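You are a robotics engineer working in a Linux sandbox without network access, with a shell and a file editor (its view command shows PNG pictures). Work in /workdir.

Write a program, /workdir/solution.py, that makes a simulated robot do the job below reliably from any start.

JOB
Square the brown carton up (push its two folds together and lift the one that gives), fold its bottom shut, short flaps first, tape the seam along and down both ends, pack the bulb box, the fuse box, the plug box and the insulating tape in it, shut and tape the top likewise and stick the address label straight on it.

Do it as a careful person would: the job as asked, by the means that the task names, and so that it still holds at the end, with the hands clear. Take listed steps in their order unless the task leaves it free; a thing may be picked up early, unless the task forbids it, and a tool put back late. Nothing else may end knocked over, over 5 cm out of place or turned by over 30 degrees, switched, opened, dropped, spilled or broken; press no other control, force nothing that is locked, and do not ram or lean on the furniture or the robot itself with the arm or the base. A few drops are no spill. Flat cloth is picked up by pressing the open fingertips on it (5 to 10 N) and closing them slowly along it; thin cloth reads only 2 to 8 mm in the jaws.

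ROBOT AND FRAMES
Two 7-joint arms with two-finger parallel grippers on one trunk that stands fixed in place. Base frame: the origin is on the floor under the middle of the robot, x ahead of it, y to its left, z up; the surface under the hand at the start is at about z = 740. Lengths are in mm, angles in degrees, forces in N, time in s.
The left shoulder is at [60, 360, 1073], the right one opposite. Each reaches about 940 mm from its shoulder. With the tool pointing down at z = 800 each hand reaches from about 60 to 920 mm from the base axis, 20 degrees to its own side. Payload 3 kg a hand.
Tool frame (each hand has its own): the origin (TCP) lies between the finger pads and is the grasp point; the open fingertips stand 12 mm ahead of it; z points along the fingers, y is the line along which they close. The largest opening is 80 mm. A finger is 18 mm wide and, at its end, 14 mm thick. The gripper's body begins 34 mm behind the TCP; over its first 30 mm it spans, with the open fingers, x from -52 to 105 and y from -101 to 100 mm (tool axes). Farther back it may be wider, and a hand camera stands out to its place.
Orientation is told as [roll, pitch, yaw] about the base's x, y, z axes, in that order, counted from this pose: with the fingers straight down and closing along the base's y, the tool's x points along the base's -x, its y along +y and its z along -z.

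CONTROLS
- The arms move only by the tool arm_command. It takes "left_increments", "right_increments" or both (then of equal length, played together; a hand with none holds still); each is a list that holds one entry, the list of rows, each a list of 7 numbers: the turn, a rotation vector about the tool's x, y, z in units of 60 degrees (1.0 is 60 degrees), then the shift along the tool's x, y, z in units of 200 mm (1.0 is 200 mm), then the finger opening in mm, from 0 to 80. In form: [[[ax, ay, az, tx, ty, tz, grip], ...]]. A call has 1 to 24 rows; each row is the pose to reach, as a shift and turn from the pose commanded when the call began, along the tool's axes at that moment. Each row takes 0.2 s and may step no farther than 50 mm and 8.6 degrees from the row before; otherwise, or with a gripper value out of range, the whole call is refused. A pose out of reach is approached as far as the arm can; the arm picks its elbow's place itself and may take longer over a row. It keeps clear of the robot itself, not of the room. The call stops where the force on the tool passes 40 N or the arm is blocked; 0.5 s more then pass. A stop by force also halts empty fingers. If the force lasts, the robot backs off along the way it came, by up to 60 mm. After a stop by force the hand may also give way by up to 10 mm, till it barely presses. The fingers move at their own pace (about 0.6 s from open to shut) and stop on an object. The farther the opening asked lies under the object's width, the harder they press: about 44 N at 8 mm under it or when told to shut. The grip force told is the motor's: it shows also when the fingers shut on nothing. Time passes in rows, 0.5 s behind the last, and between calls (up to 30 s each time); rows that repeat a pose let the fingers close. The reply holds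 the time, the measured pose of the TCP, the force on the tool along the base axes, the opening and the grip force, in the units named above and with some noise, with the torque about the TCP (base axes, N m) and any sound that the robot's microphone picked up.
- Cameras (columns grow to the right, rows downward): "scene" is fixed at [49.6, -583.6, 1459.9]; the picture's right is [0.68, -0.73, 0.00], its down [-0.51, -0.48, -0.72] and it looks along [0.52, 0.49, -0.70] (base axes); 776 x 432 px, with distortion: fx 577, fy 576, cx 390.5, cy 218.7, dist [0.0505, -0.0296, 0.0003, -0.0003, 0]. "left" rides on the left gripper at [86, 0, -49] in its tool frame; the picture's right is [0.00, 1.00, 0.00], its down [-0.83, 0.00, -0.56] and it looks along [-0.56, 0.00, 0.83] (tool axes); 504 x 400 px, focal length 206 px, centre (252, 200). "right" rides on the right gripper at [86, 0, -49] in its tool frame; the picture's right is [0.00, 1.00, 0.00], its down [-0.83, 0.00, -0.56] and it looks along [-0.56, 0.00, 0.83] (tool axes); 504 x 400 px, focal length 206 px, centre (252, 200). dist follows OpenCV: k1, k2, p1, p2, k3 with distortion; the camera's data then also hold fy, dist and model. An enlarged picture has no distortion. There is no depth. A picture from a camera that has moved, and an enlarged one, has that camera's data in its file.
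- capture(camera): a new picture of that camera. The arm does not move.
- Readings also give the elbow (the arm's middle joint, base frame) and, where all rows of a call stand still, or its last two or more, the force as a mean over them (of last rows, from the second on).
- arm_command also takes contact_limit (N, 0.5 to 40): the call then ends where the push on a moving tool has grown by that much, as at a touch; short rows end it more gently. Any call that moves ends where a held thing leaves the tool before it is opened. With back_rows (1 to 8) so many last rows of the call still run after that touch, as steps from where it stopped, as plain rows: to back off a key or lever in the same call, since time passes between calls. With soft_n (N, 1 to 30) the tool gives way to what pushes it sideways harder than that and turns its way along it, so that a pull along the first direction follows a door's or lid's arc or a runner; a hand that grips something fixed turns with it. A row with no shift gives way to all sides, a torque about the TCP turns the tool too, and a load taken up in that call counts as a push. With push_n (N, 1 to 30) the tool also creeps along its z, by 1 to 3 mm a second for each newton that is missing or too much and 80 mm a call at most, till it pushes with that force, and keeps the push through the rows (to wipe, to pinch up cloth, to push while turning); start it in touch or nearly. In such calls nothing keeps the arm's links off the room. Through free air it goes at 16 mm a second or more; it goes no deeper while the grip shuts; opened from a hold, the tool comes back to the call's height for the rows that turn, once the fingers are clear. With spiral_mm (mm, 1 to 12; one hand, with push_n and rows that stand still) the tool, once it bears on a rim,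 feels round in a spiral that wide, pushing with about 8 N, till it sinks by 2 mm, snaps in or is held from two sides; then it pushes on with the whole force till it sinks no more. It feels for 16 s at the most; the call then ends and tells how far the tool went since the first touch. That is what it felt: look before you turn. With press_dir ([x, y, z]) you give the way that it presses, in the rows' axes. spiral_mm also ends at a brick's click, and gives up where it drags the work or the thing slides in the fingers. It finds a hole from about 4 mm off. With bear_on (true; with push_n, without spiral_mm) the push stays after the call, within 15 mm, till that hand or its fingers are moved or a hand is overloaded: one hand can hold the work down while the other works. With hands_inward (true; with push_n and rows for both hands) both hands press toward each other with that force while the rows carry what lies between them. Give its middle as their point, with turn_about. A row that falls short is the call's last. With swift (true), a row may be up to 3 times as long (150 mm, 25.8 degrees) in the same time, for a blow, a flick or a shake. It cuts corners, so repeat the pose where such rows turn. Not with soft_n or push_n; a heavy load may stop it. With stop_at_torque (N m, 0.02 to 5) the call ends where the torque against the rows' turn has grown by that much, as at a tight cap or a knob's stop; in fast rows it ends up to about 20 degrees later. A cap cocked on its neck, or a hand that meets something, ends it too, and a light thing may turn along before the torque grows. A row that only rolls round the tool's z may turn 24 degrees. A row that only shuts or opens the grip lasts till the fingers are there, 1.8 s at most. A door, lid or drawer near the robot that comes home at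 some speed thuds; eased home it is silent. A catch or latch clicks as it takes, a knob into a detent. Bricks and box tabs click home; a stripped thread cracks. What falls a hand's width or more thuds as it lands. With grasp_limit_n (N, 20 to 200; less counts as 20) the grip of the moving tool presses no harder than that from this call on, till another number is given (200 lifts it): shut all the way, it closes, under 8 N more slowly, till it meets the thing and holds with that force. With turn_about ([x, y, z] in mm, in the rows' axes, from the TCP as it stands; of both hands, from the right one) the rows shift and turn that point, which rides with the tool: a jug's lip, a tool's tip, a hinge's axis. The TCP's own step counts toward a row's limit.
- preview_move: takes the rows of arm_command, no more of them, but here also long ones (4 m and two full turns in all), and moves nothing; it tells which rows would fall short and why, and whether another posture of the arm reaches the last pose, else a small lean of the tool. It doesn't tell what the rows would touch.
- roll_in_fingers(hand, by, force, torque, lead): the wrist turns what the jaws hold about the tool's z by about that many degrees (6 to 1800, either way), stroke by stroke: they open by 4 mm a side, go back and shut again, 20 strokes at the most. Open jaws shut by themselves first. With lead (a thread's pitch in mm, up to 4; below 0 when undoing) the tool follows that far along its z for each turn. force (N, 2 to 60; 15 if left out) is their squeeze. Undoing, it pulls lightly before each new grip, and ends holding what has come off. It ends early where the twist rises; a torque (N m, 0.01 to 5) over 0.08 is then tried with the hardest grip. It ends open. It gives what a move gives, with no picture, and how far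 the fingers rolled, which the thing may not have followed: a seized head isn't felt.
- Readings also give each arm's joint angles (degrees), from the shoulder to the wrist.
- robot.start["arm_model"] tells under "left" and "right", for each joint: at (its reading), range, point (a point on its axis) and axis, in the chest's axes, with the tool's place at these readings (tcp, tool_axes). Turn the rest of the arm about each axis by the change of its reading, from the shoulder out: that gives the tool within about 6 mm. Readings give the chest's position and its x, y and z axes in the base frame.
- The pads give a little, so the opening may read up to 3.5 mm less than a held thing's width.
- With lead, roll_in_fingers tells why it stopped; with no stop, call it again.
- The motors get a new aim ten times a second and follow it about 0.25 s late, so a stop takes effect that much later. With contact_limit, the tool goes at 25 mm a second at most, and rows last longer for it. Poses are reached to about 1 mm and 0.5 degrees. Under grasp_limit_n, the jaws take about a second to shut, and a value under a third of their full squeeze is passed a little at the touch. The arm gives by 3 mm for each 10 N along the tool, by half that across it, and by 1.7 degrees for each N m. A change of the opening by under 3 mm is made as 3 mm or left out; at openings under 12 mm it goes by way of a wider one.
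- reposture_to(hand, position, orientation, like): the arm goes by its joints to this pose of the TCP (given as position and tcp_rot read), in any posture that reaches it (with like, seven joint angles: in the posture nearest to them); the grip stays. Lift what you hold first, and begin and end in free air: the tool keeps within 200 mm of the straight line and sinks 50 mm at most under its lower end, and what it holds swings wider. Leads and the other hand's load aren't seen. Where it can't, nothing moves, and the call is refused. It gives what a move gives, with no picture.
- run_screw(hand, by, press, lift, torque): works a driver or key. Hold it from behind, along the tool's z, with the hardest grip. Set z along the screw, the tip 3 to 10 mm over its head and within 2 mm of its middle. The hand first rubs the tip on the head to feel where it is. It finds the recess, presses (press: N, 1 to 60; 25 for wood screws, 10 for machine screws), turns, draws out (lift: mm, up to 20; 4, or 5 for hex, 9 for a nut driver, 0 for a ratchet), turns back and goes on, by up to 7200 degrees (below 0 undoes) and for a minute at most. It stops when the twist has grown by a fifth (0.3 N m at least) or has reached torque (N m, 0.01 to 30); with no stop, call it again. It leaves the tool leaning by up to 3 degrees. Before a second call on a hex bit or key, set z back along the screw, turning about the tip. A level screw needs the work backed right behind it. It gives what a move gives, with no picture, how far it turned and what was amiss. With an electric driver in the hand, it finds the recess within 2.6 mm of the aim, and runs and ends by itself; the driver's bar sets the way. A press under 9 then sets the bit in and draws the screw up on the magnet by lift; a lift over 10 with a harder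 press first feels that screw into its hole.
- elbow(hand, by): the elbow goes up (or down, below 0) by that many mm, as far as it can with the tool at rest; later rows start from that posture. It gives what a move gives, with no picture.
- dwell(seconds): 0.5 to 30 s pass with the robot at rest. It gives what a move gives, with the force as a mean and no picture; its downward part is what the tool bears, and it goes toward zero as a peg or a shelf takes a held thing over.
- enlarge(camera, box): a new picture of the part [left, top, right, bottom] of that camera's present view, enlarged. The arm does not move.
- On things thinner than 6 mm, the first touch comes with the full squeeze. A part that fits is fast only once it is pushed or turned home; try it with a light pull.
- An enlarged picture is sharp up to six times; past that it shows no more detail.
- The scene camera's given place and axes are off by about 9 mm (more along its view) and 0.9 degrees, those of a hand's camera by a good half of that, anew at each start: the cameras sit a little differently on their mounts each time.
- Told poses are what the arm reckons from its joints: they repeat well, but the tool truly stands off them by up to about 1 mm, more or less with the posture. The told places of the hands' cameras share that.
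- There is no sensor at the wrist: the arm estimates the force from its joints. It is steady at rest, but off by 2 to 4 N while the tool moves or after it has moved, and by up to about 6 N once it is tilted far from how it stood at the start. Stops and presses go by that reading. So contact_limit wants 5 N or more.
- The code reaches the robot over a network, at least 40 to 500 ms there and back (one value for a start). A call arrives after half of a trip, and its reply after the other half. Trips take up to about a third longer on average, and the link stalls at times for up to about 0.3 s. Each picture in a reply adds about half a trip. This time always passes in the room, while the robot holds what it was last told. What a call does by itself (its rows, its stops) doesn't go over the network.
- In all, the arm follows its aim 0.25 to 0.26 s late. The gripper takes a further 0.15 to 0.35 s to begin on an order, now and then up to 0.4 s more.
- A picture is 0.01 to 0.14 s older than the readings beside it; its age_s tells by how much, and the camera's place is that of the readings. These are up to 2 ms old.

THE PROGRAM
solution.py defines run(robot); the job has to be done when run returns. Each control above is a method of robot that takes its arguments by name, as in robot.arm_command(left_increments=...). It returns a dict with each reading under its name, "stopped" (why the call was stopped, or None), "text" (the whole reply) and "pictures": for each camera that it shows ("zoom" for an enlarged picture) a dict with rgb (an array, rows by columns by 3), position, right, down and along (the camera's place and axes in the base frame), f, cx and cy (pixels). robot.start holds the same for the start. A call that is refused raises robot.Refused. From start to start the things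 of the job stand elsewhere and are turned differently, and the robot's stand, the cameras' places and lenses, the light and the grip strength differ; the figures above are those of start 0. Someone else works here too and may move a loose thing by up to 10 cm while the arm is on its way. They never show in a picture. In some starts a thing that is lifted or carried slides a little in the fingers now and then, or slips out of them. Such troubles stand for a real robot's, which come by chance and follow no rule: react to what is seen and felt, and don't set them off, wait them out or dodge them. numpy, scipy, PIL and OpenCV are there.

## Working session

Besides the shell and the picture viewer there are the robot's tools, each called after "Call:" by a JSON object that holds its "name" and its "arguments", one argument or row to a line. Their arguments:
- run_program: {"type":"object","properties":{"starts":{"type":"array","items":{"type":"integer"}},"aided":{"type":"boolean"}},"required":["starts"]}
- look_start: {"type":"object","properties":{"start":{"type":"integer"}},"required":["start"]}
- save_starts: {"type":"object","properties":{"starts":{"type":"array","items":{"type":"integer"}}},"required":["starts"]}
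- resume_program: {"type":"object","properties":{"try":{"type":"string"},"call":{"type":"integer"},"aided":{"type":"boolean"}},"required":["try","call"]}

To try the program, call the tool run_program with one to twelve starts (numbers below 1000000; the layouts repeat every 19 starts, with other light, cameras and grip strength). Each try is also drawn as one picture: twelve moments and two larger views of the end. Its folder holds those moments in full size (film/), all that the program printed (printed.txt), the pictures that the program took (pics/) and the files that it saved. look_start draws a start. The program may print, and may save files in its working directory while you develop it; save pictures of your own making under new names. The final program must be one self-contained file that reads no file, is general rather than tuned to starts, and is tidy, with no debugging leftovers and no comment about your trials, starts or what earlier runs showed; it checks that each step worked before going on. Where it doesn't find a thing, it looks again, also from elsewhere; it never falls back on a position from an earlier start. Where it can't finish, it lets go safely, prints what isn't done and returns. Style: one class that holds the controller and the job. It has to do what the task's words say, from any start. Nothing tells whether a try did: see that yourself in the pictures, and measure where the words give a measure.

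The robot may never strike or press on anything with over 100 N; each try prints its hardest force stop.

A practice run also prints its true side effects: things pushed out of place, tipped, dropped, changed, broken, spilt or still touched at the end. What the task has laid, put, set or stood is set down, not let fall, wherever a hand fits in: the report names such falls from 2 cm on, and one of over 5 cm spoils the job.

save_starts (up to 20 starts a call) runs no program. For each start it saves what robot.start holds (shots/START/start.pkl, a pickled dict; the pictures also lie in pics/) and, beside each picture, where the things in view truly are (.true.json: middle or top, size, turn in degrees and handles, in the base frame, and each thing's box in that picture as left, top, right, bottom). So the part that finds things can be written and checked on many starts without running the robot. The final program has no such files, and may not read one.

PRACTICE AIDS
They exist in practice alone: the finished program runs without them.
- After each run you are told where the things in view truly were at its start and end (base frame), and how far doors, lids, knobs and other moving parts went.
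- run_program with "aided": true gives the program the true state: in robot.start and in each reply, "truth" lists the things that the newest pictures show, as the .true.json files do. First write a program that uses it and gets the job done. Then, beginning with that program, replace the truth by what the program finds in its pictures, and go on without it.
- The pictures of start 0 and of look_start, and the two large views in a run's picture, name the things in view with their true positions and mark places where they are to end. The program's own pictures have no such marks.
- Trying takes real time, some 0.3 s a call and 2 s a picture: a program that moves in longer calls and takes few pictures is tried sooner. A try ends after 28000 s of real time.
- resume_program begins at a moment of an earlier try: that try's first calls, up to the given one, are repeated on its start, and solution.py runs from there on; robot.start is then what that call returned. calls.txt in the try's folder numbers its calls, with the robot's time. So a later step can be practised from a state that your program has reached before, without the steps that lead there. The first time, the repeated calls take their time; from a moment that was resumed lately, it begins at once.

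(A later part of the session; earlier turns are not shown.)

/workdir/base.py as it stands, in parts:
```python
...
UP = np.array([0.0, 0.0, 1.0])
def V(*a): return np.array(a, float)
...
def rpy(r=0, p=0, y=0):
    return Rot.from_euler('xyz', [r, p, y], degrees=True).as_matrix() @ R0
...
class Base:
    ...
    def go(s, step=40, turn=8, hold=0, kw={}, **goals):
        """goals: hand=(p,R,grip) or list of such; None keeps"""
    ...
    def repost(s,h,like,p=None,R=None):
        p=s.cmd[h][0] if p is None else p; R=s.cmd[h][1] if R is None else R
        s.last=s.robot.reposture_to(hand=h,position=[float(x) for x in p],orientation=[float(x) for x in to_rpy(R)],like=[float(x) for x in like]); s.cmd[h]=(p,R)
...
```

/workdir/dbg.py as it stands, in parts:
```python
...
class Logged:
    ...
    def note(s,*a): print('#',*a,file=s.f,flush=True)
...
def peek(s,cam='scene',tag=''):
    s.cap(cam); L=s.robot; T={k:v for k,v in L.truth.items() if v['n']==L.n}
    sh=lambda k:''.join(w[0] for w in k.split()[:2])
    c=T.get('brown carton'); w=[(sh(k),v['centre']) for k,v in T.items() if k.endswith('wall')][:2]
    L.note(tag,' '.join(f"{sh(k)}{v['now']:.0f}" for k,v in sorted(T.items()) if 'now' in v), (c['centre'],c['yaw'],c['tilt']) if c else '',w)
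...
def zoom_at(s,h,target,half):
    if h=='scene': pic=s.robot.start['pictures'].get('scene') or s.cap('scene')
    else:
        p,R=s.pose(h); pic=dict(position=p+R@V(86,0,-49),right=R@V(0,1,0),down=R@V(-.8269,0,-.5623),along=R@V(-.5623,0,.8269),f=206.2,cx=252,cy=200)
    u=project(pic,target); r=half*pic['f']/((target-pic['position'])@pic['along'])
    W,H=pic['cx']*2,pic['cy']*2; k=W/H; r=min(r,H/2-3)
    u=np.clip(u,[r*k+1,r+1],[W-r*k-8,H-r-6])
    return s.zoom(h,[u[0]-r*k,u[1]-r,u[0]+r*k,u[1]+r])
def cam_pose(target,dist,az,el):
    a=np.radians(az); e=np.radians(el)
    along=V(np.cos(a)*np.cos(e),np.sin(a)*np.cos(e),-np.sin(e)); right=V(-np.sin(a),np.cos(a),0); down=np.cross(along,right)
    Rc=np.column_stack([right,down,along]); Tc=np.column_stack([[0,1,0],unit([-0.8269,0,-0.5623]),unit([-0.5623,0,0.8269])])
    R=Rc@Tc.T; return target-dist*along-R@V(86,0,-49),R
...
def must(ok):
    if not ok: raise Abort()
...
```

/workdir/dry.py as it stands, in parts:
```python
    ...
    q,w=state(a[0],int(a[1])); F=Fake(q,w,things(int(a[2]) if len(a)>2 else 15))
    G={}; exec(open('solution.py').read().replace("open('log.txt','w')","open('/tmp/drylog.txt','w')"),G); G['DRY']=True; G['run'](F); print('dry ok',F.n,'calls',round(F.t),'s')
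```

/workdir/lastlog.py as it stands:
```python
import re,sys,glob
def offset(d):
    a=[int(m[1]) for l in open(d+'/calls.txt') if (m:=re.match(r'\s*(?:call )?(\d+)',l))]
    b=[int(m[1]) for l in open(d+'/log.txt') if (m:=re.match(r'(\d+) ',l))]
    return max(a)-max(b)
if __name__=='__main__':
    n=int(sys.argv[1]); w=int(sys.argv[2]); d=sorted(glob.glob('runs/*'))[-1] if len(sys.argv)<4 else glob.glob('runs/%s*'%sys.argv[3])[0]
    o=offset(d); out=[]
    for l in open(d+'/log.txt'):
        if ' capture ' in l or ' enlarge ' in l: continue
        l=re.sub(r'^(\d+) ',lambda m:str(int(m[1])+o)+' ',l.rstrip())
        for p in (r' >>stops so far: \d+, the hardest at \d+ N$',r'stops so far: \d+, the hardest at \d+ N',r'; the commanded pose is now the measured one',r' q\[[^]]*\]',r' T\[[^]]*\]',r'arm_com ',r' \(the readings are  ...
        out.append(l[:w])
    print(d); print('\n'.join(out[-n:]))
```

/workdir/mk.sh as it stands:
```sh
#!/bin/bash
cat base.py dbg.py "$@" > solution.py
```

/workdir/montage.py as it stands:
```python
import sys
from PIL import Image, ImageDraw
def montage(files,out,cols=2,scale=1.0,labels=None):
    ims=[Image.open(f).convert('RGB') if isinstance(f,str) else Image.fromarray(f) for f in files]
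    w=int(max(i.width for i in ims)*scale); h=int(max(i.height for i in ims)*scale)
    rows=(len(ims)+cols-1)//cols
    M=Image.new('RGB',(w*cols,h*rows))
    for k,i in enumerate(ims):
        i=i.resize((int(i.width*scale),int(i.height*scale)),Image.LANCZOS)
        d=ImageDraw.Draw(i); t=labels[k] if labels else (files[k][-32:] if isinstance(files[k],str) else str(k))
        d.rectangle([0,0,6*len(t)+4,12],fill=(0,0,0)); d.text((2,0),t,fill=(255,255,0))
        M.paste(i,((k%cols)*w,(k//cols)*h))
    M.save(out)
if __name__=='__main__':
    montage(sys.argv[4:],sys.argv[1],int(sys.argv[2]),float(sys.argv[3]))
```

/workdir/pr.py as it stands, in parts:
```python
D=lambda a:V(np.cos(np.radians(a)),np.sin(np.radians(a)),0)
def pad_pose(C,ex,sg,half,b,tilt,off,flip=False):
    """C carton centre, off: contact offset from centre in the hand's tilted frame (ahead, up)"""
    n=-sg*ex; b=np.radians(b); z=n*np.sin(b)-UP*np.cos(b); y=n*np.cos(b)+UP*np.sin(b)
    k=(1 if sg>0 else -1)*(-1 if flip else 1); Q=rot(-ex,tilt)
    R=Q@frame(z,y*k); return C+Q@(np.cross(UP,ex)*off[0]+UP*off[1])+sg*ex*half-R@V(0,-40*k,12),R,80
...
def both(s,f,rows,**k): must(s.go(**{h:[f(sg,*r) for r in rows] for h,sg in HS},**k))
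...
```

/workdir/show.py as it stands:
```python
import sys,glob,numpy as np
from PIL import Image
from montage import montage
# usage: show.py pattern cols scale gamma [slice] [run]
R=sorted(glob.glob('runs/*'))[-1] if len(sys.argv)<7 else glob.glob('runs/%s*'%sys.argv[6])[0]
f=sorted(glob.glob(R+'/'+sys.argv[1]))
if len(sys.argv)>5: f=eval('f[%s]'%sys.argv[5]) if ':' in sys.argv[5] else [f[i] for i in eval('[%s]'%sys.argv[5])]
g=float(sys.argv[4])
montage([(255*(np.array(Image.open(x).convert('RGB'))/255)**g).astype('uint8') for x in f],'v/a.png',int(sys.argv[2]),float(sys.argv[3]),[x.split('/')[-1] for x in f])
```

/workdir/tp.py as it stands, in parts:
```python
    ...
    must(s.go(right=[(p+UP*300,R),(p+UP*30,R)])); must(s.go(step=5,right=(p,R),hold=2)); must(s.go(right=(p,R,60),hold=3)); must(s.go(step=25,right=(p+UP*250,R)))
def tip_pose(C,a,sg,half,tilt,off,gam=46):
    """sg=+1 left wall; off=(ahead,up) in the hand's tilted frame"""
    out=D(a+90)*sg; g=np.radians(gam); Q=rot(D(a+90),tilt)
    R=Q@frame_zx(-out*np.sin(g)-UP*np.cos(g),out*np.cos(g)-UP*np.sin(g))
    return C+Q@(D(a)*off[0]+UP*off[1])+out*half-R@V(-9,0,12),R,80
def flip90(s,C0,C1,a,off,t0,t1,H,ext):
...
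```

```bash
cd /workdir && cat $(ls -d runs/* | tail -1)/log.txt | sed 's/stops so far.*//; s/T\[[^]]*\]//g; s/arm_com//' | cut -c1-280;  python3 show.py 'pics/*scene.png' 3 0.66 0.7
```

```text
1  t459.8   |l [450.1 0.1 1079.8] [-0.1 0.0 -40.0] F[0.6 0.8 -1.8]  w79.8 g0 q[17 -3 24 121 1 62 1] >>
2  t464.8   |r [466.3 -605.7 799.2] [-0.4 -0.3 11.1] F[-2.5 0.2 0.4]  w22.1 g33 q[-113 79 77 134 -91 74 8] >>
3  t467.0   |r [466.6 -605.8 771.2] [0.0 0.0 11.0] F[-2.0 0.4 4.4]  w22.1 g33 q[-112 80 74 132 -93 71 8] >>
4  t469.7   |r [466.5 -605.8 771.6] [-0.1 0.2 11.1] F[-0.7 -0.1 2.5]  w60.1 g0 q[-112 80 74 132 -93 72 8] >>
5  t472.3   |r [465.9 -605.0 1019.7] [-0.1 0.0 11.0] F[0.0 -0.8 0.5]  w60.1 g0 q[-118 71 106 130 -65 89 4] >>
6 capture tNone {'camera': 'scene'} 
# gun back bb90 bw92 fb90 lb91 lw88 rb92 rw88 ([474.0, -170.0, 866.0], -161.0, 90) [('rw', [392.0, -279.0, 866.0]), ('bw', [521.0, -316.0, 866.0])]
7  t476.8   |l [461.4 -133.5 867.1] [-27.8 -42.8 -51.9] F[0.3 1.9 0.9]  w79.8 g0 q[18 31 33 117 93 17 -108] |r [534.9 -351.6 867.8] [27.4 -42.6 89.4] F[-0.5 0.9 0.2]  w80.1 g0 q[-79 81 78 114 -37 83 -75] >>
8  t479.2   |l [469.8 -154.3 866.3] [-27.7 -42.4 -52.0] F[-2.5 11.3 0.4]  w79.8 g0 q[20 34 32 113 89 16 -104] |r [527.9 -331.5 867.8] [27.2 -42.4 89.4] F[1.3 -10.6 0.0]  w80.1 g0 q[-79 81 78 117 -37 81 -74] >>
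9  t481.8   |l [421.6 -183.4 876.9] [-27.6 -42.5 -52.1] F[-1.0 11.2 0.3]  w79.8 g0 q[23 33 35 114 97 11 -108] |r [480.7 -360.1 878.3] [27.2 -42.4 89.4] F[3.1 -11.9 1.5]  w80.1 g0 q[-89 79 80 125 -37 82 -75] >>
10 capture tNone {'camera': 'scene'} 
# air bb90 bw92 fb90 lb91 lw88 rb92 rt1 rw88 ([479.0, -181.0, 866.0], -161.0, 90) [('rw', [395.0, -290.0, 866.0]), ('bw', [524.0, -328.0, 866.0])]
11  t483.5   |l [421.8 -183.5 865.9] [-27.6 -42.4 -52.1] F[-1.8 10.9 1.0]  w79.8 g0 q[24 34 35 113 98 11 -110] |r [480.3 -360.8 867.9] [27.3 -42.3 89.4] F[3.0 -8.4 1.1]  w80.1 g0 q[-89 80 79 125 -38 81 -75] >>
12  t485.3   |l [414.5 -162.5 867.5] [-27.7 -42.6 -51.9] F[-0.1 0.2 -0.5]  w79.8 g0 q[22 32 35 117 102 13 -114] |r [487.0 -381.4 867.6] [27.3 -42.5 89.4] F[-0.4 -0.5 1.0]  w80.1 g0 q[-89 80 79 122 -38 84 -77] >>
13  t486.9   |l [410.7 -152.9 997.2] [-27.7 -42.4 -51.9] F[0.7 1.7 0.1]  w79.8 g0 q[19 11 37 125 82 19 -83] |r [489.9 -390.3 998.2] [27.6 -42.4 89.1] F[0.5 -0.1 -0.4]  w80.1 g0 q[-92 75 92 120 -27 93 -72] >>
14  t490.0   |l [414.5 -162.5 866.1] [-74.4 -15.8 -27.7] F[0.7 2.5 0.4]  w79.8 g0 q[12 40 32 114 85 52 -75] |r [487.2 -380.4 866.9] [74.3 -15.4 64.6] F[-0.3 -0.4 0.1]  w80.1 g0 q[-65 76 66 96 -18 113 -51] >>
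15  t492.4   |l [422.3 -183.2 866.0] [-74.4 -15.8 -27.8] F[-3.9 12.5 1.6]  w79.6 g0 q[14 42 31 110 84 51 -74] |r [480.6 -360.5 866.7] [74.3 -15.4 64.6] F[4.8 -10.6 -0.3]  w80.1 g0 q[-65 76 66 100 -17 110 -50] >>
16  t497.6  stopped in row 24 (right hand): the force on the tool passed its limit at 56 N (the readings are from after the stop); the commanded pose is now the measured one |l [418.8 -185.7 921.7] [4.1 -47.5 -74.7] F[-1.0 1.9 1.0]  w79.8 g0 q[46 25 15 110 131 2 -145] |r [478.9 -
# ABORT
17 capture tNone {'camera': 'scene'} 
#  bb90 bt2 bw92 fb90 lb91 lw88 rb92 rt1 rw88 ([479.0, -180.0, 866.0], -161.0, 90) [('rw', [398.0, -290.0, 866.0]), ('bw', [527.0, -326.0, 866.0])]
```

View /workdir/v/a.png

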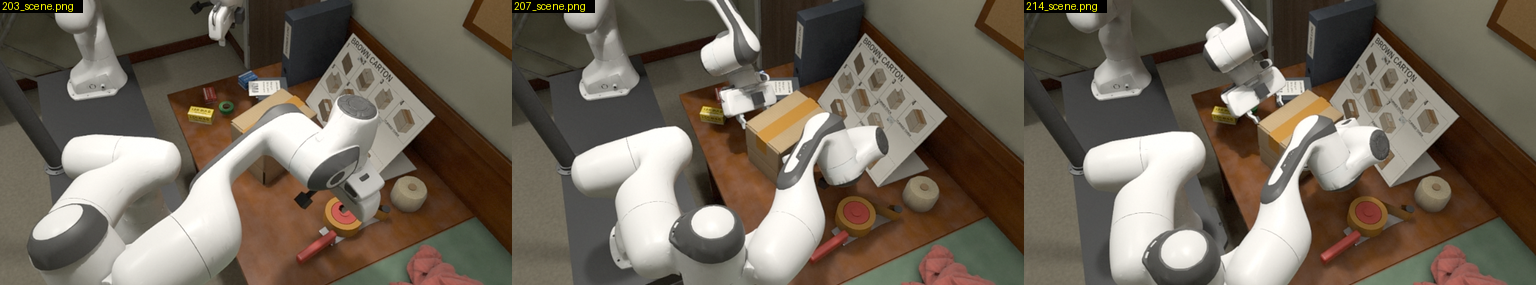

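```bash
cd /workdir
python3 - <<'EOF'
s=open('tp.py').read()
s=s[:s.index('def tip_pose')]+'''def flip90(s,C0,a0,C1,a1,w,ext,t0=55,b=55,H=73.5,lift=10):
    """top goes toward the robot; w: contact from the centre (ahead, up) at the start"""
    t=np.radians(t0); off=(w[0]*np.cos(t)-w[1]*np.sin(t),w[0]*np.sin(t)+w[1]*np.cos(t))
    f=lambda sg,C,a,half,t:pad_pose(C,D(a-90),sg,half,b,t,off)
    both(s,f,[(C0+UP*80,a0,100,t0),(C0,a0,95,t0)],step=30)
    both(s,f,[(C0,a0,H,t0)],step=4,hold=2)
    rows=[(C0+UP*lift,a0,H,t0)]
    for k in np.arange(1,19)/18:
        t=np.radians(90*k); C=C0+(C1-C0)*k
        C[2]=740+ext[0]*np.cos(t)+ext[1]*np.sin(t)+lift; rows.append((C,a0+(a1-a0)*k,H,t0-90*k))
    both(s,f,rows[:10],step=20,turn=5); peek(s,'scene','air')
    both(s,f,rows[10:],step=20,turn=5); peek(s,'scene','air')
    both(s,f,[(C1,a1,H,t0-90)],step=4,hold=1)
    both(s,f,[(C1,a1,92,t0-90)],step=5)
    both(s,f,[(C1+UP*40-D(a1)*30,a1,100,t0-90),(C1+UP*160-D(a1)*30,a1,130,t0-60)],step=30)
'''
open('tp.py','w').write(s)
EOF
cat > e3.py <<'EOF'
def main(s,L):
    C0=V(498,-243,865.5); C1=V(490,-262,853.5); C2=V(490,-262,795.5)
    s.repost('right',[-20,10,10,120,0,60,0],V(480,-450,1080),rpy(0,0,0))
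    flip90(s,C0,18.5,C1,0,(0,52-18),(125.5,113.5)); peek(s,'scene','on end')
    flip90(s,C1,0,C2,-8,(25,113.5-18),(113.5,55.5),lift=6); peek(s,'scene','upright')
EOF
./mk.sh pr.py tp.py e3.py; PAR="035:104 039:120 040:131 041:153" python3 dry.py 042 158 all| cut -c1-270 | sed 's/err 0//g; s/clear//g' | tail -28
```

```text
1 reposture 2.2164334702122924e-05 [-22. -21.   9. 139.   4.  62. -15.]
2 gap 98 | l [ 503. -155.  922.] [-55.  55.  18.]  marg 55(j4)  (75, 'label feeder') q[ 13  35  29 110  89  46  10] | r [ 555. -310.  922.] [55. 55. 18.]  marg 38(j4)  (54, 'leaflet') q[-18  40  12  94  29 108   0]
3 gap 55 | l [ 510. -175.  922.] [-55.  55.  18.]  marg 62(j2)  (76, 'label feeder') q[ 15  37  29 106  88  45  12] | r [ 548. -290.  922.] [55. 55. 18.]  marg 59(j2)  (55, 'leaflet') q[-17  38  12  97  30 106   0]
4 gap 55 | l [ 467. -196.  982.] [-55.  10.   9.]  marg 53(j6)  (87, 'box file') q[ 25  24  30 113  89  20 -18] | r [ 487. -315.  982.] [55. 10.  9.]  marg 40(j4)  (65, 'leaflet') q[-25   4  12 134  46  81 -41]
6 gap 55 | l [ 433. -202.  896.] [-55. -35.  -0.]  marg 12(j5)  (81, 'label feeder') q[  67   28  -11  114  152   27 -106] | r [ 433. -322.  896.] [ 55. -35.   0.]  marg 15(j4)  (101, 'table') q[ -27   -1   10  159   84   62 -106]
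8 gap 55 | l [ 433. -202.  886.] [-55. -35.  -0.]  marg 12(j5)  (77, 'label feeder') q[  78   31  -22  114  152   30 -100] | r [ 433. -322.  886.] [ 55. -35.   0.]  marg 15(j4)  (91, 'table') q[ -27    1   10  159   85   62 -108]
9 gap 64 | l [ 433. -183.  886.] [-55. -35.  -0.]  marg 13(j5)  (66, 'label feeder') q[ 84  31 -29 118 151  33 -97] | r [ 433. -341.  886.] [ 55. -35.   0.]  marg 16(j4)  (88, 'roll') q[ -28    2    9  158   81   63 -108]
10 gap 100 | l [ 427. -145. 1070.] [-55.  -5.  -0.]  marg 13(j5)  (85, 'label feeder') q[ 82   3 -30 126  88  29 -24] | r [ 427. -379. 1070.] [55. -5.  0.]  marg 11(j4)  (105, 'roll') q[-35 -20   7 146  50  87 -50]
12 gap 98 | l [ 547. -180.  972.] [-55.  55.  -0.]  marg 51(j4)  (-14, 'box file') q[ 55  44 -28  87  92  87  24] | r [ 547. -344.  972.] [55. 55.  0.]  marg 33(j4)  (139, 'leaflet') q[-28  28  14 107  39 102   5]
13 gap 55 | l [ 547. -202.  972.] [-55.  55.  -0.]  marg 53(j2)  (-12, 'box file') q[ 55  46 -27  84  93  86  26] | r [ 547. -322.  972.] [55. 55.  0.]  marg 66(j4)  (135, 'leaflet') q[-27  27  15 108  40 100   5]
14 gap 55 | l [ 451. -199.  990.] [-55.  10.  -4.]  marg 54(j2)  (0, 'box file') q[ 76  23 -30 112  92  49 -16] | r [ 443. -319.  990.] [55. 10. -4.]  marg 26(j4)  (138, 'leaflet') q[-30  -9  14 148  55  77 -39]
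16 gap 55 | l [ 381. -186.  859.] [-55. -35.  -8.]  marg 15(j5)  (64, 'table') q[ 87  31 -30 123 149  40 -99] | r [ 365. -305.  859.] [ 55. -35.  -8.]  marg 3(j4)  (64, 'table') q[ -29   -3   14  171   99   60 -118]
18 gap 55 | l [ 381. -186.  853.] [-55. -35.  -8.]  marg 15(j5)  (58, 'table') q[ 87  32 -29 123 149  41 -99] | r [ 365. -305.  853.] [ 55. -35.  -8.]  marg 3(j4)  (58, 'table') q[ -30   -1   14  171   99   60 -119]
19 gap 64 | l [ 384. -167.  853.] [-55. -35.  -8.]  marg 15(j5)  (58, 'table') q[  86   30  -30  126  148   42 -100] | r [ 362. -324.  853.] [ 55. -35.  -8.]  marg 3(j4)  (58, 'table') q[ -32    0   12  170   94   61 -119]
20 gap 100 | l [ 404. -132. 1064.] [-55.  -5.  -8.]  marg 16(j5)  (67, 'bulb box') q[ 81   0 -31 129  84  35 -27] | r [ 371. -363. 1064.] [55. -5. -8.] err 58 marg 0(j4)  (78, 'table') q[-49 -36  17 159  57  92 -50]
dry ok 21 calls 41 s
```

```bash
cd /workdir && cat > e3.py <<'EOF'
def main(s,L):
    C0=V(498,-243,865.5); C1=V(480,-262,853.5); C2=V(530,-262,795.5)
    s.repost('right',[-40,20,30,120,0,70,0],V(480,-450,1080),rpy(0,0,0))
    flip90(s,C0,18.5,C1,10,(0,52-18),(125.5,113.5)); peek(s,'scene','on end')
    flip90(s,C1,10,C2,5,(25,113.5-18),(113.5,55.5),lift=6); peek(s,'scene','upright')
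EOF
sed -i 's/(C1+UP\*160-D(a1)\*30,a1,130,t0-60)/(C1+UP*130+D(a1)*20,a1,130,t0-60)/' tp.py
./mk.sh pr.py tp.py e3.py; PAR="035:104 039:120 040:131 041:153" python3 dry.py 042 158 | cut -c1-270 | sed 's/err 0//g; s/clear//g' | tail -28
```

```text
1 reposture 1.3937227140733541e-05 [-44. -24.  29. 139.  13.  63. -23.]
16 gap 55 | l [ 407. -212.  859.] [-55. -35.   5.]  marg 3(j5)  (64, 'table') q[116  54 -57 116 161  37 -73] | r [ 417. -332.  859.] [ 55. -35.   5.]  marg 17(j4)  (64, 'table') q[ -58    9   38  157   76   59 -112]
18 gap 55 | l [ 407. -212.  853.] [-55. -35.   5.]  marg 3(j5)  (58, 'table') q[116  55 -57 116 161  38 -72] | r [ 417. -332.  853.] [ 55. -35.   5.]  marg 17(j4)  (58, 'table') q[ -58   11   38  157   76   58 -112]
19 gap 64 | l [ 405. -194.  853.] [-55. -35.   5.]  marg 2(j5)  (58, 'table') q[117  54 -58 120 162  40 -73] | r [ 419. -351.  853.] [ 55. -35.   5.]  marg 18(j4)  (58, 'table') q[ -59   11   36  155   73   59 -112]
20 gap 100 | l [ 466. -150. 1034.] [-55.  -5.   5.]  marg 3(j5)  (74, 'bulb box') q[109  21 -64 121 103  40 -26] | r [ 487. -383. 1034.] [55. -5.  5.]  marg 13(j4)  (78, 'table') q[-62  -6  38 135  51  86 -54]
dry ok 21 calls 41 s
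```

Call:
{"name": "resume_program", "arguments": {
  "try": "runs/042_start15",
  "call": 158,
  "aided": true
}}

```text
start 15: the program ran to its end; ended at 510 s after 17 calls; force stops 1, the hardest at 62 N; side effects: parcel is still touched; parcel back is still touched; parcel left is still touched; parcel left top is still touched; picture: runs/043_start15/film.png
truly, at the start (base frame, mm): brown carton middle [427.0, -180.0, 742.0], turned -83.0 degrees; bulb box middle [330.0, 7.0, 760.0], turned -36.0 degrees; brown carton inside top [383.0, -186.0, 818.0], turned -83.0 degrees; fuse box middle [395.0, 105.0, 752.0], turned -99.0 degrees; plug box middle [560.0, 116.0, 760.0], turned -168.0 degrees; insulating tape middle [430.0, 17.0, 749.0], turned 88.0 degrees; address label middle [575.0, -6.0, 815.0], turned -111.0 degrees; label feeder middle [599.0, -15.0, 777.0], turned -111.0 degrees; brown carton back top flap middle [533.0, -319.0, 751.0], turned to 0.0 degrees (shut 90.0, open 0.0); brown carton back wall middle [445.0, -329.0, 751.0], turned to 178.0 degrees (shut 90.0, open 0.0); box file middle [813.0, 65.0, 890.0], turned -88.0 degrees; brown carton right top flap middle [533.0, -354.0, 744.0], turned to -0.0 degrees (shut 90.0, open 0.0); brown carton right wall middle [449.0, -364.0, 744.0], turned to 2.0 degrees (shut 90.0, open 0.0); brown carton back bottom flap middle [356.0, -340.0, 751.0], turned to 0.0 degrees (shut 90.0, open 0.0); brown carton right bottom flap middle [364.0, -374.0, 744.0], turned to -0.0 degrees (shut 90.0, open 0.0); brown carton front top flap middle [515.0, -170.0, 742.0], turned to 0.0 degrees (shut 90.0, open 0.0)
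truly, at the end (base frame, mm): brown carton middle [448.0, -194.0, 859.0], turned 6.0 degrees; bulb box middle [330.0, 7.0, 760.0], turned -36.0 degrees; fuse box middle [395.0, 105.0, 752.0], turned -99.0 degrees; plug box middle [560.0, 116.0, 760.0], turned -168.0 degrees; insulating tape middle [430.0, 17.0, 749.0], turned 88.0 degrees; address label middle [575.0, -6.0, 815.0], turned -111.0 degrees; brown carton left wall middle [394.0, -277.0, 950.0], turned to 88.5 degrees (shut 90.0, open 0.0); brown carton left top flap middle [464.0, -267.0, 997.0], turned to 4.4 degrees (shut 90.0, open 0.0); brown carton back wall middle [471.0, -346.0, 859.0], turned to 91.5 degrees (shut 90.0, open 0.0); brown carton left bottom flap middle [379.0, -279.0, 892.0], turned to 90.3 degrees (shut 90.0, open 0.0); brown carton front top flap middle [519.0, -184.0, 911.0], turned to 1.2 degrees (shut 90.0, open 0.0); brown carton back top flap middle [542.0, -335.0, 911.0], turned to 0.8 degrees (shut 90.0, open 0.0); brown carton back bottom flap middle [425.0, -314.0, 829.0], turned to 90.3 degrees (shut 90.0, open 0.0); brown carton front bottom flap middle [413.0, -238.0, 831.0], turned to 90.3 degrees (shut 90.0, open 0.0); label feeder middle [599.0, -15.0, 777.0], turned -111.0 degrees; red tape gun middle [538.0, -574.0, 769.0], turned 11.0 degrees
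truly, parts that move: brown carton back top flap turns from 90 (shut) to 0 (open) degrees: 0 at the start, 0 to 0.8 on the way, 0.8 at the end; brown carton back wall turns from 90 (shut) to 0 (open) degrees: 178 at the start, 91.5 to 178 on the way, 91.5 at the end; brown carton right top flap turns from 90 (shut) to 0 (open) degrees: -0 at the start, -0 to 1.3 on the way, 1.3 at the end; brown carton right wall turns from 90 (shut) to 0 (open) degrees: 2 at the start, 2 to 88.5 on the way, 88.5 at the end; brown carton back bottom flap turns from 90 (shut) to 0 (open) degrees: 0 at the start, 0 to 90.4 on the way, 90.3 at the end; brown carton right bottom flap turns from 90 (shut) to 0 (open) degrees: -0 at the start, -0 to 92 on the way, 91.6 at the end; brown carton front top flap turns from 90 (shut) to 0 (open) degrees: 0 at the start, 0 to 2 on the way, 1.2 at the end; brown carton front bottom flap turns from 90 (shut) to 0 (open) degrees: 90.4 at the start, 90.3 to 90.4 on the way, 90.3 at the end
```

```bash
cd /workdir && cat $(ls -d runs/* | tail -1)/log.txt | sed 's/stops so far.*//; s/T\[[^]]*\]//g; s/arm_com//; s/w[0-9.]* g0//g' | cut -c1-280;  python3 show.py 'pics/*scene.png' 3 0.66 0.7
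```

```text
1 repostu t476.7 {'hand': 'right', 'position': [480.0, -450.0, 1080.0], 'orientation': [0.0, 0.0, 0.0], 'like': [-40.0, 20.0, 30.0, 120.0, 0.0, 70.0, 0.0]}  |r [479.3 -450.6 1080.1] [0.1 -0.2 0.0] F[-1.1 0.3 1.1]   q[-11 -21 0 139 0 61 -12] >>
2  t480.8   |l [502.6 -154.7 922.1] [-55.3 55.1 18.2] F[1.2 1.6 1.5]   q[13 34 29 110 88 46 9] |r [554.9 -310.0 922.6] [55.0 55.0 18.4] F[-1.4 -0.5 -1.3]   q[-10 39 2 93 32 110 -3] >>
3  t483.0   |l [509.9 -171.6 921.6] [-54.2 55.0 18.6] F[-2.6 12.3 -0.7]  w80.1 g1 q[14 36 28 106 86 45 12] |r [549.8 -294.9 922.6] [53.8 54.9 17.9] F[3.1 -10.3 -0.2]   q[-9 38 2 95 33 108 -3] >>
4  t487.4   |l [456.9 -194.2 980.5] [-54.2 10.0 14.5] F[0.2 9.6 0.1]  w80.1 g1 q[25 23 32 113 96 14 -20] |r [488.6 -319.5 982.0] [54.3 10.1 14.1] F[1.2 -8.0 -0.4]   q[-14 5 2 130 42 84 -42] >>
5 capture tNone {'camera': 'scene'} 
# air bb90 bt1 bw92 fb90 ft1 lb91 lw88 rb92 rw88 ([468.0, -179.0, 917.0], -165.0, 89) [('bw', [504.0, -328.0, 917.0]), ('lw', [567.0, -232.0, 991.0])]
6  t491.9   |l [414.0 -207.2 895.5] [-54.1 -34.7 9.8] F[0.4 9.5 0.0]  w80.1 g1 q[108 41 -49 114 163 25 -84] |r [435.0 -334.6 896.8] [54.2 -35.1 10.0] F[0.3 -8.7 0.7]   q[-17 2 -1 154 72 66 -105] >>
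7 capture tNone {'camera': 'scene'} 
# air bb90 bt1 bw92 fb90 ft1 lb91 lt-1 lw88 ([467.0, -186.0, 861.0], -159.0, 89) [('bw', [492.0, -338.0, 859.0]), ('lw', [485.0, -260.0, 971.0])]
8  t493.5   |l [414.0 -207.8 886.6] [-54.1 -35.0 9.8] F[1.7 9.0 3.8]  w80.1 g1 q[110 44 -51 114 163 27 -81] |r [435.4 -335.3 886.8] [54.2 -35.2 10.0] F[-0.3 -8.8 1.4]   q[-17 4 -1 153 72 66 -107] >>
9  t494.9   |l [410.2 -193.9 885.9] [-54.9 -34.9 9.7] F[2.1 -0.2 1.1]   q[112 44 -54 118 163 30 -81] |r [437.7 -349.4 886.1] [55.0 -35.1 10.1] F[-1.9 0.3 0.1]   q[-19 6 -2 151 70 68 -107] >>
10  t496.9   |l [446.6 -148.8 1040.5] [-54.7 -4.8 9.8] F[1.1 0.4 0.0]   q[97 10 -45 123 102 24 -27] |r [487.7 -379.7 1040.9] [54.7 -4.7 9.9] F[-0.9 -1.8 0.4]   q[-19 -3 -2 132 45 86 -53] >>
11 capture tNone {'camera': 'scene'} 
# on end bb90 bt1 bw92 fb90 ft1 lb91 lt-1 lw88 ([466.0, -186.0, 853.0], -80.0, 88) [('bw', [492.0, -338.0, 854.0]), ('lw', [478.0, -259.0, 965.0])]
12  t500.0   |l [523.0 -169.3 972.0] [-55.1 55.1 10.0] F[0.8 1.9 0.9]   q[68 38 -38 102 102 81 21] |r [550.5 -332.4 971.9] [55.1 55.0 10.0] F[-0.2 0.3 0.5]   q[-13 31 0 98 37 110 0] >>
13  t502.2   |l [526.7 -188.1 971.6] [-54.2 55.2 10.2] F[-2.9 13.4 1.7]  w80.1 g1 q[68 41 -39 98 103 81 23] |r [548.3 -316.0 971.8] [53.7 54.9 9.2] F[3.2 -9.6 -0.9]   q[-12 30 1 100 37 109 0] >>
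14  t506.6   |l [455.8 -203.5 990.4] [-54.3 10.0 7.4] F[1.1 10.9 4.2]  w80.1 g1 q[92 26 -45 113 102 43 -11] |r [471.7 -331.8 990.6] [54.3 9.9 7.4] F[0.3 -7.5 2.0]   q[-15 0 0 136 45 82 -40] >>
15 capture tNone {'camera': 'scene'} 
# air bb90 bw92 fb90 ft1 lb90 lt-1 lw88 ([464.0, -192.0, 862.0], 5.0, 89) [('bw', [486.0, -344.0, 863.0]), ('lw', [425.0, -272.0, 962.0])]
16  t509.5  stopped in row 11 (right hand): the force on the tool passed its limit at 62 N (the readings are from after the stop); the commanded pose is now the measured one |l [422.8 -207.7 954.3] [-55.2 -12.2 6.7] F[1.4 2.7 5.2]  w80.1 g1 q[101 29 -46 116 125 30 -44] |r [437.0 
# ABORT
17 capture tNone {'camera': 'scene'} 
#  bb90 bt1 bw92 fb90 ft1 lb90 lt4 lw88 ([448.0, -194.0, 859.0], 6.0, 89) [('bw', [471.0, -346.0, 859.0]), ('lw', [394.0, -277.0, 950.0])]
```

View /workdir/v/a.png

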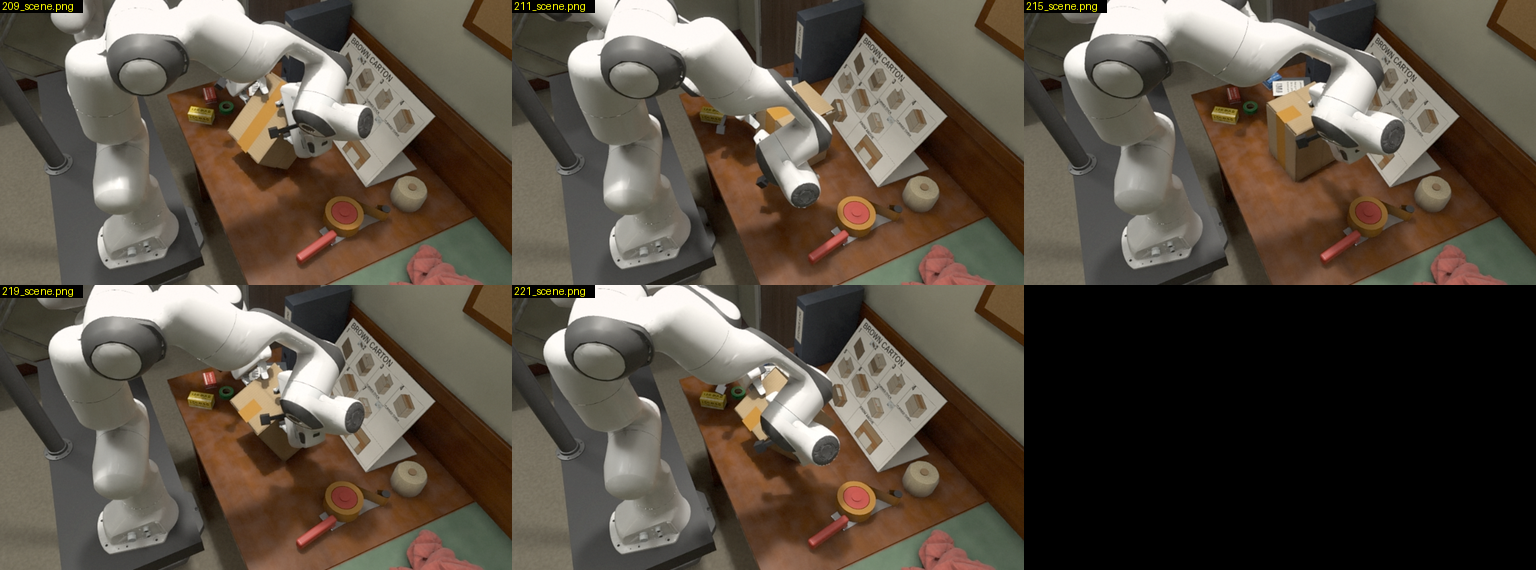

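```bash
cd /workdir && cat > e3.py <<'EOF'
def main(s,L):
    C0=V(479,-262,853.5); C1=V(520,-262,795.5); a0=10; a1=5; w=(25,113.5-18); ext=(113.5,55.5); t0=55; b=55; H=70; lift=45
    t=np.radians(t0); off=(w[0]*np.cos(t)-w[1]*np.sin(t),w[0]*np.sin(t)+w[1]*np.cos(t))
    f=lambda sg,C,a,half,t:pad_pose(C,D(a-90),sg,half,b,t,off)
    both(s,f,[(C0,a0,H,t0)],step=4,hold=2)
    rows=[(C0+UP*15,a0,H,t0)]
    for k in np.arange(1,19)/18:
        t=np.radians(90*k); C=C0+(C1+V(25,0,0)-C0)*k
        C[2]=740+ext[0]*np.cos(t)+ext[1]*np.sin(t)+15+lift*k; rows.append((C,a0+(a1-a0)*k,H,t0-90*k))
    for i,j in((0,7),(7,13),(13,19)): both(s,f,rows[i:j],step=20,turn=5); peek(s,'scene','air')
    both(s,f,[(C1+UP*25+V(5,0,0),a1,H,t0-90)],step=6,hold=1); peek(s)
    both(s,f,[(C1,a1,H,t0-90)],step=4,hold=1); peek(s)
    both(s,f,[(C1,a1,92,t0-90)],step=5)
    both(s,f,[(C1+UP*30-D(a1)*20,a1,120,t0-90),(C1+UP*190+D(a1)*20,a1,150,t0-60)],step=30); peek(s)
EOF
./mk.sh pr.py tp.py e3.py; PAR="035:104 039:120 040:131 041:153 042:158" python3 dry.py 043 170 | cut -c1-270 | sed 's/err 0//g; s/clear//g' | tail -28
```

```text
10 gap 48 | l [ 397. -216.  853.] [-55. -35.   5.]  marg 2(j5)  (58, 'table') q[119  58 -59 117 162  38 -68] | r [ 407. -329.  853.] [ 55. -35.   5.]  marg 15(j4)  (58, 'table') q[ -16    7   -3  158   80   64 -114]
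12 gap 56 | l [ 395. -194.  853.] [-55. -35.   5.]  marg 2(j5)  (58, 'table') q[121  57 -60 121 162  40 -70] | r [ 409. -351.  853.] [ 55. -35.   5.]  marg 16(j4)  (58, 'table') q[ -18    8   -5  156   77   65 -114]
13 gap 120 | l [ 455. -130. 1094.] [-55.  -5.   5.]  marg 2(j5)  (63, 'bulb box') q[117   3 -68 125  86  28 -18] | r [ 478. -403. 1094.] [55. -5.  5.]  marg 16(j4)  (73, 'table') q[-20  -9  -6 132  46  91 -48]
dry ok 14 calls 20 s
```

Call:
{"name": "resume_program", "arguments": {
  "try": "runs/043_start15",
  "call": 170,
  "aided": true
}}

```text
start 15: the program ran to its end; ended at 523 s after 14 calls; force stops 0; side effects: none; picture: runs/044_start15/film.png
truly, at the start (base frame, mm): brown carton middle [427.0, -180.0, 742.0], turned -83.0 degrees; bulb box middle [330.0, 7.0, 760.0], turned -36.0 degrees; brown carton inside top [383.0, -186.0, 818.0], turned -83.0 degrees; fuse box middle [395.0, 105.0, 752.0], turned -99.0 degrees; plug box middle [560.0, 116.0, 760.0], turned -168.0 degrees; insulating tape middle [430.0, 17.0, 749.0], turned 88.0 degrees; address label middle [575.0, -6.0, 815.0], turned -111.0 degrees; label feeder middle [599.0, -15.0, 777.0], turned -111.0 degrees; brown carton back top flap middle [533.0, -319.0, 751.0], turned to 0.0 degrees (shut 90.0, open 0.0); brown carton back wall middle [445.0, -329.0, 751.0], turned to 178.0 degrees (shut 90.0, open 0.0); box file middle [813.0, 65.0, 890.0], turned -88.0 degrees; brown carton right top flap middle [533.0, -354.0, 744.0], turned to -0.0 degrees (shut 90.0, open 0.0); brown carton right wall middle [449.0, -364.0, 744.0], turned to 2.0 degrees (shut 90.0, open 0.0); brown carton back bottom flap middle [356.0, -340.0, 751.0], turned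 to 0.0 degrees (shut 90.0, open 0.0); brown carton right bottom flap middle [364.0, -374.0, 744.0], turned to -0.0 degrees (shut 90.0, open 0.0); brown carton front top flap middle [515.0, -170.0, 742.0], turned to 0.0 degrees (shut 90.0, open 0.0)
truly, at the end (base frame, mm): brown carton middle [512.0, -187.0, 792.0], turned 4.0 degrees; bulb box middle [330.0, 7.0, 760.0], turned -36.0 degrees; fuse box middle [395.0, 105.0, 752.0], turned -99.0 degrees; plug box middle [560.0, 116.0, 760.0], turned -168.0 degrees; insulating tape middle [430.0, 17.0, 749.0], turned 88.0 degrees; address label middle [575.0, -6.0, 815.0], turned -111.0 degrees; brown carton back top flap middle [526.0, -339.0, 881.0], turned to 0.8 degrees (shut 90.0, open 0.0); brown carton front top flap middle [512.0, -187.0, 881.0], turned to 0.6 degrees (shut 90.0, open 0.0); brown carton left top flap middle [406.0, -271.0, 877.0], turned to -1.2 degrees (shut 90.0, open 0.0); brown carton right top flap middle [629.0, -256.0, 877.0], turned to 1.3 degrees (shut 90.0, open 0.0); brown carton back wall middle [526.0, -340.0, 792.0], turned to 91.5 degrees (shut 90.0, open 0.0); brown carton left wall middle [407.0, -271.0, 792.0], turned to 88.5 degrees (shut 90.0, open 0.0); label feeder middle [599.0, -15.0, 777.0], turned -111.0 degrees; brown carton right wall middle [630.0, -256.0, 792.0], turned to 88.5 degrees (shut 90.0, open 0.0); brown carton back bottom flap middle [523.0, -302.0, 742.0], turned to 90.3 degrees (shut 90.0, open 0.0); brown carton front bottom flap middle [514.0, -225.0, 742.0], turned to 90.3 degrees (shut 90.0, open 0.0)
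truly, parts that move: brown carton back top flap turns from 90 (shut) to 0 (open) degrees: 0 at the start, 0 to 0.8 on the way, 0.8 at the end; brown carton back wall turns from 90 (shut) to 0 (open) degrees: 178 at the start, 91.5 to 178 on the way, 91.5 at the end; brown carton right top flap turns from 90 (shut) to 0 (open) degrees: -0 at the start, -0 to 1.3 on the way, 1.3 at the end; brown carton right wall turns from 90 (shut) to 0 (open) degrees: 2 at the start, 2 to 88.5 on the way, 88.5 at the end; brown carton back bottom flap turns from 90 (shut) to 0 (open) degrees: 0 at the start, 0 to 90.4 on the way, 90.3 at the end; brown carton right bottom flap turns from 90 (shut) to 0 (open) degrees: -0 at the start, -0 to 92 on the way, 90 at the end; brown carton front top flap turns from 90 (shut) to 0 (open) degrees: 0 at the start, 0 to 2 on the way, 0.6 at the end; brown carton front bottom flap turns from 90 (shut) to 0 (open) degrees: 90.4 at the start, 90.3 to 90.4 on the way, 90.3 at the end
```

```bash
cd /workdir && cat $(ls -d runs/* | tail -1)/log.txt | sed 's/stops so far.*//; s/arm_com//; s/w[0-9.]* g0//g' | cut -c1-300;  python3 show.py 'pics/*scene.png' 3 0.66 0.7
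```

```text
1  t503.2   |l [528.3 -188.6 971.3] [-53.5 55.1 10.6] F[-3.9 19.4 2.4] T[0.36 -0.05 -0.47]  q[68 41 -38 97 102 81 23] |r [547.9 -316.0 971.4] [52.9 54.8 8.8] F[1.6 -16.6 -2.6] T[-0.54 -0.14 0.22]  q[-12 30 1 100 37 108 0] >>
2  t506.5   |l [486.2 -200.0 1025.4] [-53.7 24.9 8.4] F[-0.5 18.3 -0.4] T[0.59 0.14 -0.65] w80.1 g1 q[85 27 -46 107 95 57 6] |r [502.5 -327.5 1027.7] [53.5 24.7 7.9] F[3.6 -16.6 -0.7] T[-0.76 -0.05 0.07] w80.1 g1 q[-15 6 1 123 40 93 -23] >>
3 capture tNone {'camera': 'scene'} 
# air bb90 bt1 bw92 fb90 ft1 lb90 lt-1 lw88 rb91 rt1 ([481.0, -193.0, 891.0], 0.0, 87) [('lw', [448.0, -269.0, 997.0]), ('bw', [502.0, -345.0, 895.0])]
4  t509.7   |l [445.9 -206.1 996.1] [-53.5 -4.9 6.9] F[-1.1 16.4 0.2] T[0.82 0.08 -0.23] w80.1 g2 q[98 25 -46 114 107 31 -25] |r [457.7 -334.0 999.3] [53.7 -5.4 6.2] F[2.3 -15.2 1.2] T[-0.74 -0.06 -0.08]  q[-16 -8 0 145 51 75 -54] >>
5 capture tNone {'camera': 'scene'} 
# air bb90 bt1 bw92 fb90 ft1 lb90 lt-1 lw88 rb91 rt1 ([494.0, -196.0, 867.0], 0.0, 86) [('lw', [426.0, -272.0, 954.0]), ('bw', [509.0, -348.0, 876.0])]
6  t512.9   |l [424.8 -207.9 910.6] [-53.5 -35.0 5.0] F[-0.7 15.5 2.6] T[0.76 -0.08 0.38] w80.1 g1 q[110 42 -54 115 152 29 -75] |r [432.9 -335.5 913.8] [53.8 -35.2 4.6] F[-0.3 -14.5 1.1] T[-0.66 -0.12 -0.52]  q[-15 -3 -3 157 76 64 -102] >>
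7 capture tNone {'camera': 'scene'} 
# air bb90 bt1 bw92 fb90 ft1 lb90 lt-1 lw88 rb90 rt1 ([529.0, -193.0, 823.0], 1.0, 87) [('lw', [427.0, -272.0, 862.0]), ('bw', [538.0, -346.0, 830.0])]
8  t515.4   |l [404.4 -207.6 875.6] [-53.5 -35.0 5.1] F[0.3 14.7 2.6] T[0.93 0.1 0.27]  q[112 46 -53 116 159 32 -78] |r [413.1 -335.1 878.8] [53.8 -35.2 4.5] F[0.2 -14.9 0.8] T[-0.42 -0.02 -0.39]  q[-15 1 -3 159 78 63 -109] >>
9 capture tNone {'camera': 'scene'} 
#  bb90 bt1 bw92 fb90 ft1 lb90 lt-1 lw88 rb90 rt1 ([516.0, -189.0, 806.0], 3.0, 88) [('lw', [411.0, -271.0, 822.0]), ('bw', [527.0, -343.0, 810.0])]
10  t517.8   |l [398.9 -207.8 851.1] [-53.4 -35.0 5.0] F[0.4 15.2 2.3] T[0.81 0.0 0.31] w80.1 g1 q[111 49 -51 116 162 33 -79] |r [408.6 -335.5 853.4] [53.7 -35.2 4.6] F[0.8 -14.5 1.7] T[-0.77 0.03 -0.37]  q[-15 6 -3 158 80 62 -114] >>
11 capture tNone {'camera': 'scene'} 
#  bb90 bt1 bw92 fb90 ft1 lb90 lt-1 lw88 rb90 rt1 ([514.0, -188.0, 793.0], 3.0, 89) [('lw', [409.0, -271.0, 795.0]), ('bw', [527.0, -341.0, 795.0])]
12  t519.6   |l [395.7 -193.4 851.8] [-55.0 -34.9 5.0] F[1.5 -1.1 1.3] T[0.3 -0.13 0.12]  q[112 47 -52 120 163 37 -81] |r [408.8 -350.4 852.0] [55.1 -35.0 4.8] F[-1.6 0.0 0.4] T[-0.14 0.08 -0.15]  q[-17 8 -5 156 76 65 -114] >>
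13  t522.3   |l [455.3 -130.7 1094.2] [-54.8 -4.8 5.1] F[1.1 1.8 -0.1] T[0.05 -0.19 -0.04]  q[106 2 -57 124 84 27 -17] |r [478.5 -403.1 1094.3] [54.7 -4.8 4.8] F[-1.7 0.4 -0.1] T[-0.21 0.01 -0.28]  q[-19 -9 -6 131 45 90 -47] >>
14 capture tNone {'camera': 'scene'} 
#  bb90 bt1 bw92 fb90 ft1 lt-1 lw88 rt1 rw88 ([512.0, -187.0, 792.0], 4.0, 90) [('lw', [407.0, -271.0, 792.0]), ('bw', [526.0, -340.0, 792.0])]
```

```bash
cd /workdir
cat > e3.py <<'EOF'
def main(s,L):
    s.repost('left',[10,0,10,120,0,60,0],V(450,0,1080),rpy(0,0,0))
    must(s.go(right=(V(480,-450,1100),rpy(0,0,0))))
    P=V(565,-5,812)
    p,R=cam_pose(P,170,-21,56); must(s.go(left=(p,R))); zoom_at(s,'left',P,90); L.note(L.truth['address label'],L.truth['label feeder'])
    p,R=cam_pose(P,200,-21,25); must(s.go(left=(p,R))); zoom_at(s,'left',P,70)
    p,R=cam_pose(P,190,-100,22); must(s.go(left=[(s.cmd['left'][0]+UP*80,None),(p+UP*80,R),(p,R)])); zoom_at(s,'left',P,90)
    must(s.go(left=(p+UP*150,R)))
    L.note([L.truth[k] for k in ('bulb box','fuse box','plug box','insulating tape')])
EOF
./mk.sh pr.py tp.py e3.py; sed -i "s/G\['run'\](F)/G['Logged']._t=lambda s,r:s.truth.update({k.replace('brown carton ',''):dict(v,n=-1) for k,v in things(15).items()}); G['run'](F)/" dry.py; PAR="035:104 039:120 040:131 041:153 042:158 043:170" python3 dry.py 044 183 | cut -c1-270 | sed 's/err 0//g; s/clear//g' | tail -28
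```

```text
1 reposture 7.592070848135411e-07 [ 20.  -3.  22. 121.   1.  62.  42.]
dry ok 9 calls 13 s
```

Call:
{"name": "resume_program", "arguments": {
  "try": "runs/044_start15",
  "call": 183,
  "aided": true
}}

```text
start 15: the program ran to its end; ended at 538 s after 9 calls; force stops 0; side effects: none; picture: runs/045_start15/film.png
truly, at the start (base frame, mm): brown carton middle [427.0, -180.0, 742.0], turned -83.0 degrees; bulb box middle [330.0, 7.0, 760.0], turned -36.0 degrees; brown carton inside top [383.0, -186.0, 818.0], turned -83.0 degrees; fuse box middle [395.0, 105.0, 752.0], turned -99.0 degrees; plug box middle [560.0, 116.0, 760.0], turned -168.0 degrees; insulating tape middle [430.0, 17.0, 749.0], turned 88.0 degrees; address label middle [575.0, -6.0, 815.0], turned -111.0 degrees; label feeder middle [599.0, -15.0, 777.0], turned -111.0 degrees; brown carton back top flap middle [533.0, -319.0, 751.0], turned to 0.0 degrees (shut 90.0, open 0.0); brown carton back wall middle [445.0, -329.0, 751.0], turned to 178.0 degrees (shut 90.0, open 0.0); box file middle [813.0, 65.0, 890.0], turned -88.0 degrees; brown carton right top flap middle [533.0, -354.0, 744.0], turned to -0.0 degrees (shut 90.0, open 0.0); brown carton right wall middle [449.0, -364.0, 744.0], turned to 2.0 degrees (shut 90.0, open 0.0); brown carton back bottom flap middle [356.0, -340.0, 751.0], turned to 0.0 degrees (shut 90.0, open 0.0); brown carton right bottom flap middle [364.0, -374.0, 744.0], turned to -0.0 degrees (shut 90.0, open 0.0); brown carton front top flap middle [515.0, -170.0, 742.0], turned to 0.0 degrees (shut 90.0, open 0.0)
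truly, at the end (base frame, mm): brown carton middle [512.0, -187.0, 792.0], turned 4.0 degrees; bulb box middle [330.0, 7.0, 760.0], turned -36.0 degrees; fuse box middle [395.0, 105.0, 752.0], turned -99.0 degrees; plug box middle [560.0, 116.0, 760.0], turned -168.0 degrees; insulating tape middle [430.0, 17.0, 749.0], turned 88.0 degrees; address label middle [575.0, -6.0, 815.0], turned -111.0 degrees; brown carton back top flap middle [526.0, -339.0, 881.0], turned to 0.8 degrees (shut 90.0, open 0.0); label feeder middle [599.0, -15.0, 777.0], turned -111.0 degrees; box file middle [813.0, 65.0, 890.0], turned -88.0 degrees; brown carton left top flap middle [406.0, -271.0, 877.0], turned to -1.2 degrees (shut 90.0, open 0.0); brown carton front top flap middle [512.0, -187.0, 881.0], turned to 0.6 degrees (shut 90.0, open 0.0); brown carton back wall middle [526.0, -340.0, 792.0], turned to 91.5 degrees (shut 90.0, open 0.0); brown carton right top flap middle [629.0, -256.0, 877.0], turned to 1.3 degrees (shut 90.0, open 0.0); red tape gun middle [538.0, -574.0, 769.0], turned 11.0 degrees; brown carton left wall middle [407.0, -271.0, 792.0], turned to 88.5 degrees (shut 90.0, open 0.0); brown carton back bottom flap middle [523.0, -302.0, 742.0], turned to 90.3 degrees (shut 90.0, open 0.0)
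truly, parts that move: brown carton back top flap turns from 90 (shut) to 0 (open) degrees: 0 at the start, 0 to 0.8 on the way, 0.8 at the end; brown carton back wall turns from 90 (shut) to 0 (open) degrees: 178 at the start, 91.5 to 178 on the way, 91.5 at the end; brown carton right top flap turns from 90 (shut) to 0 (open) degrees: -0 at the start, -0 to 1.3 on the way, 1.3 at the end; brown carton right wall turns from 90 (shut) to 0 (open) degrees: 2 at the start, 2 to 88.5 on the way, 88.5 at the end; brown carton back bottom flap turns from 90 (shut) to 0 (open) degrees: 0 at the start, 0 to 90.4 on the way, 90.3 at the end; brown carton right bottom flap turns from 90 (shut) to 0 (open) degrees: -0 at the start, -0 to -0 on the way, -0 at the end; brown carton front top flap turns from 90 (shut) to 0 (open) degrees: 0 at the start, 0 to 0.6 on the way, 0.6 at the end; brown carton left top flap turns from 90 (shut) to 0 (open) degrees: -1.3 at the start, -1.3 to -1.2 on the way, -1.2 at the end
```

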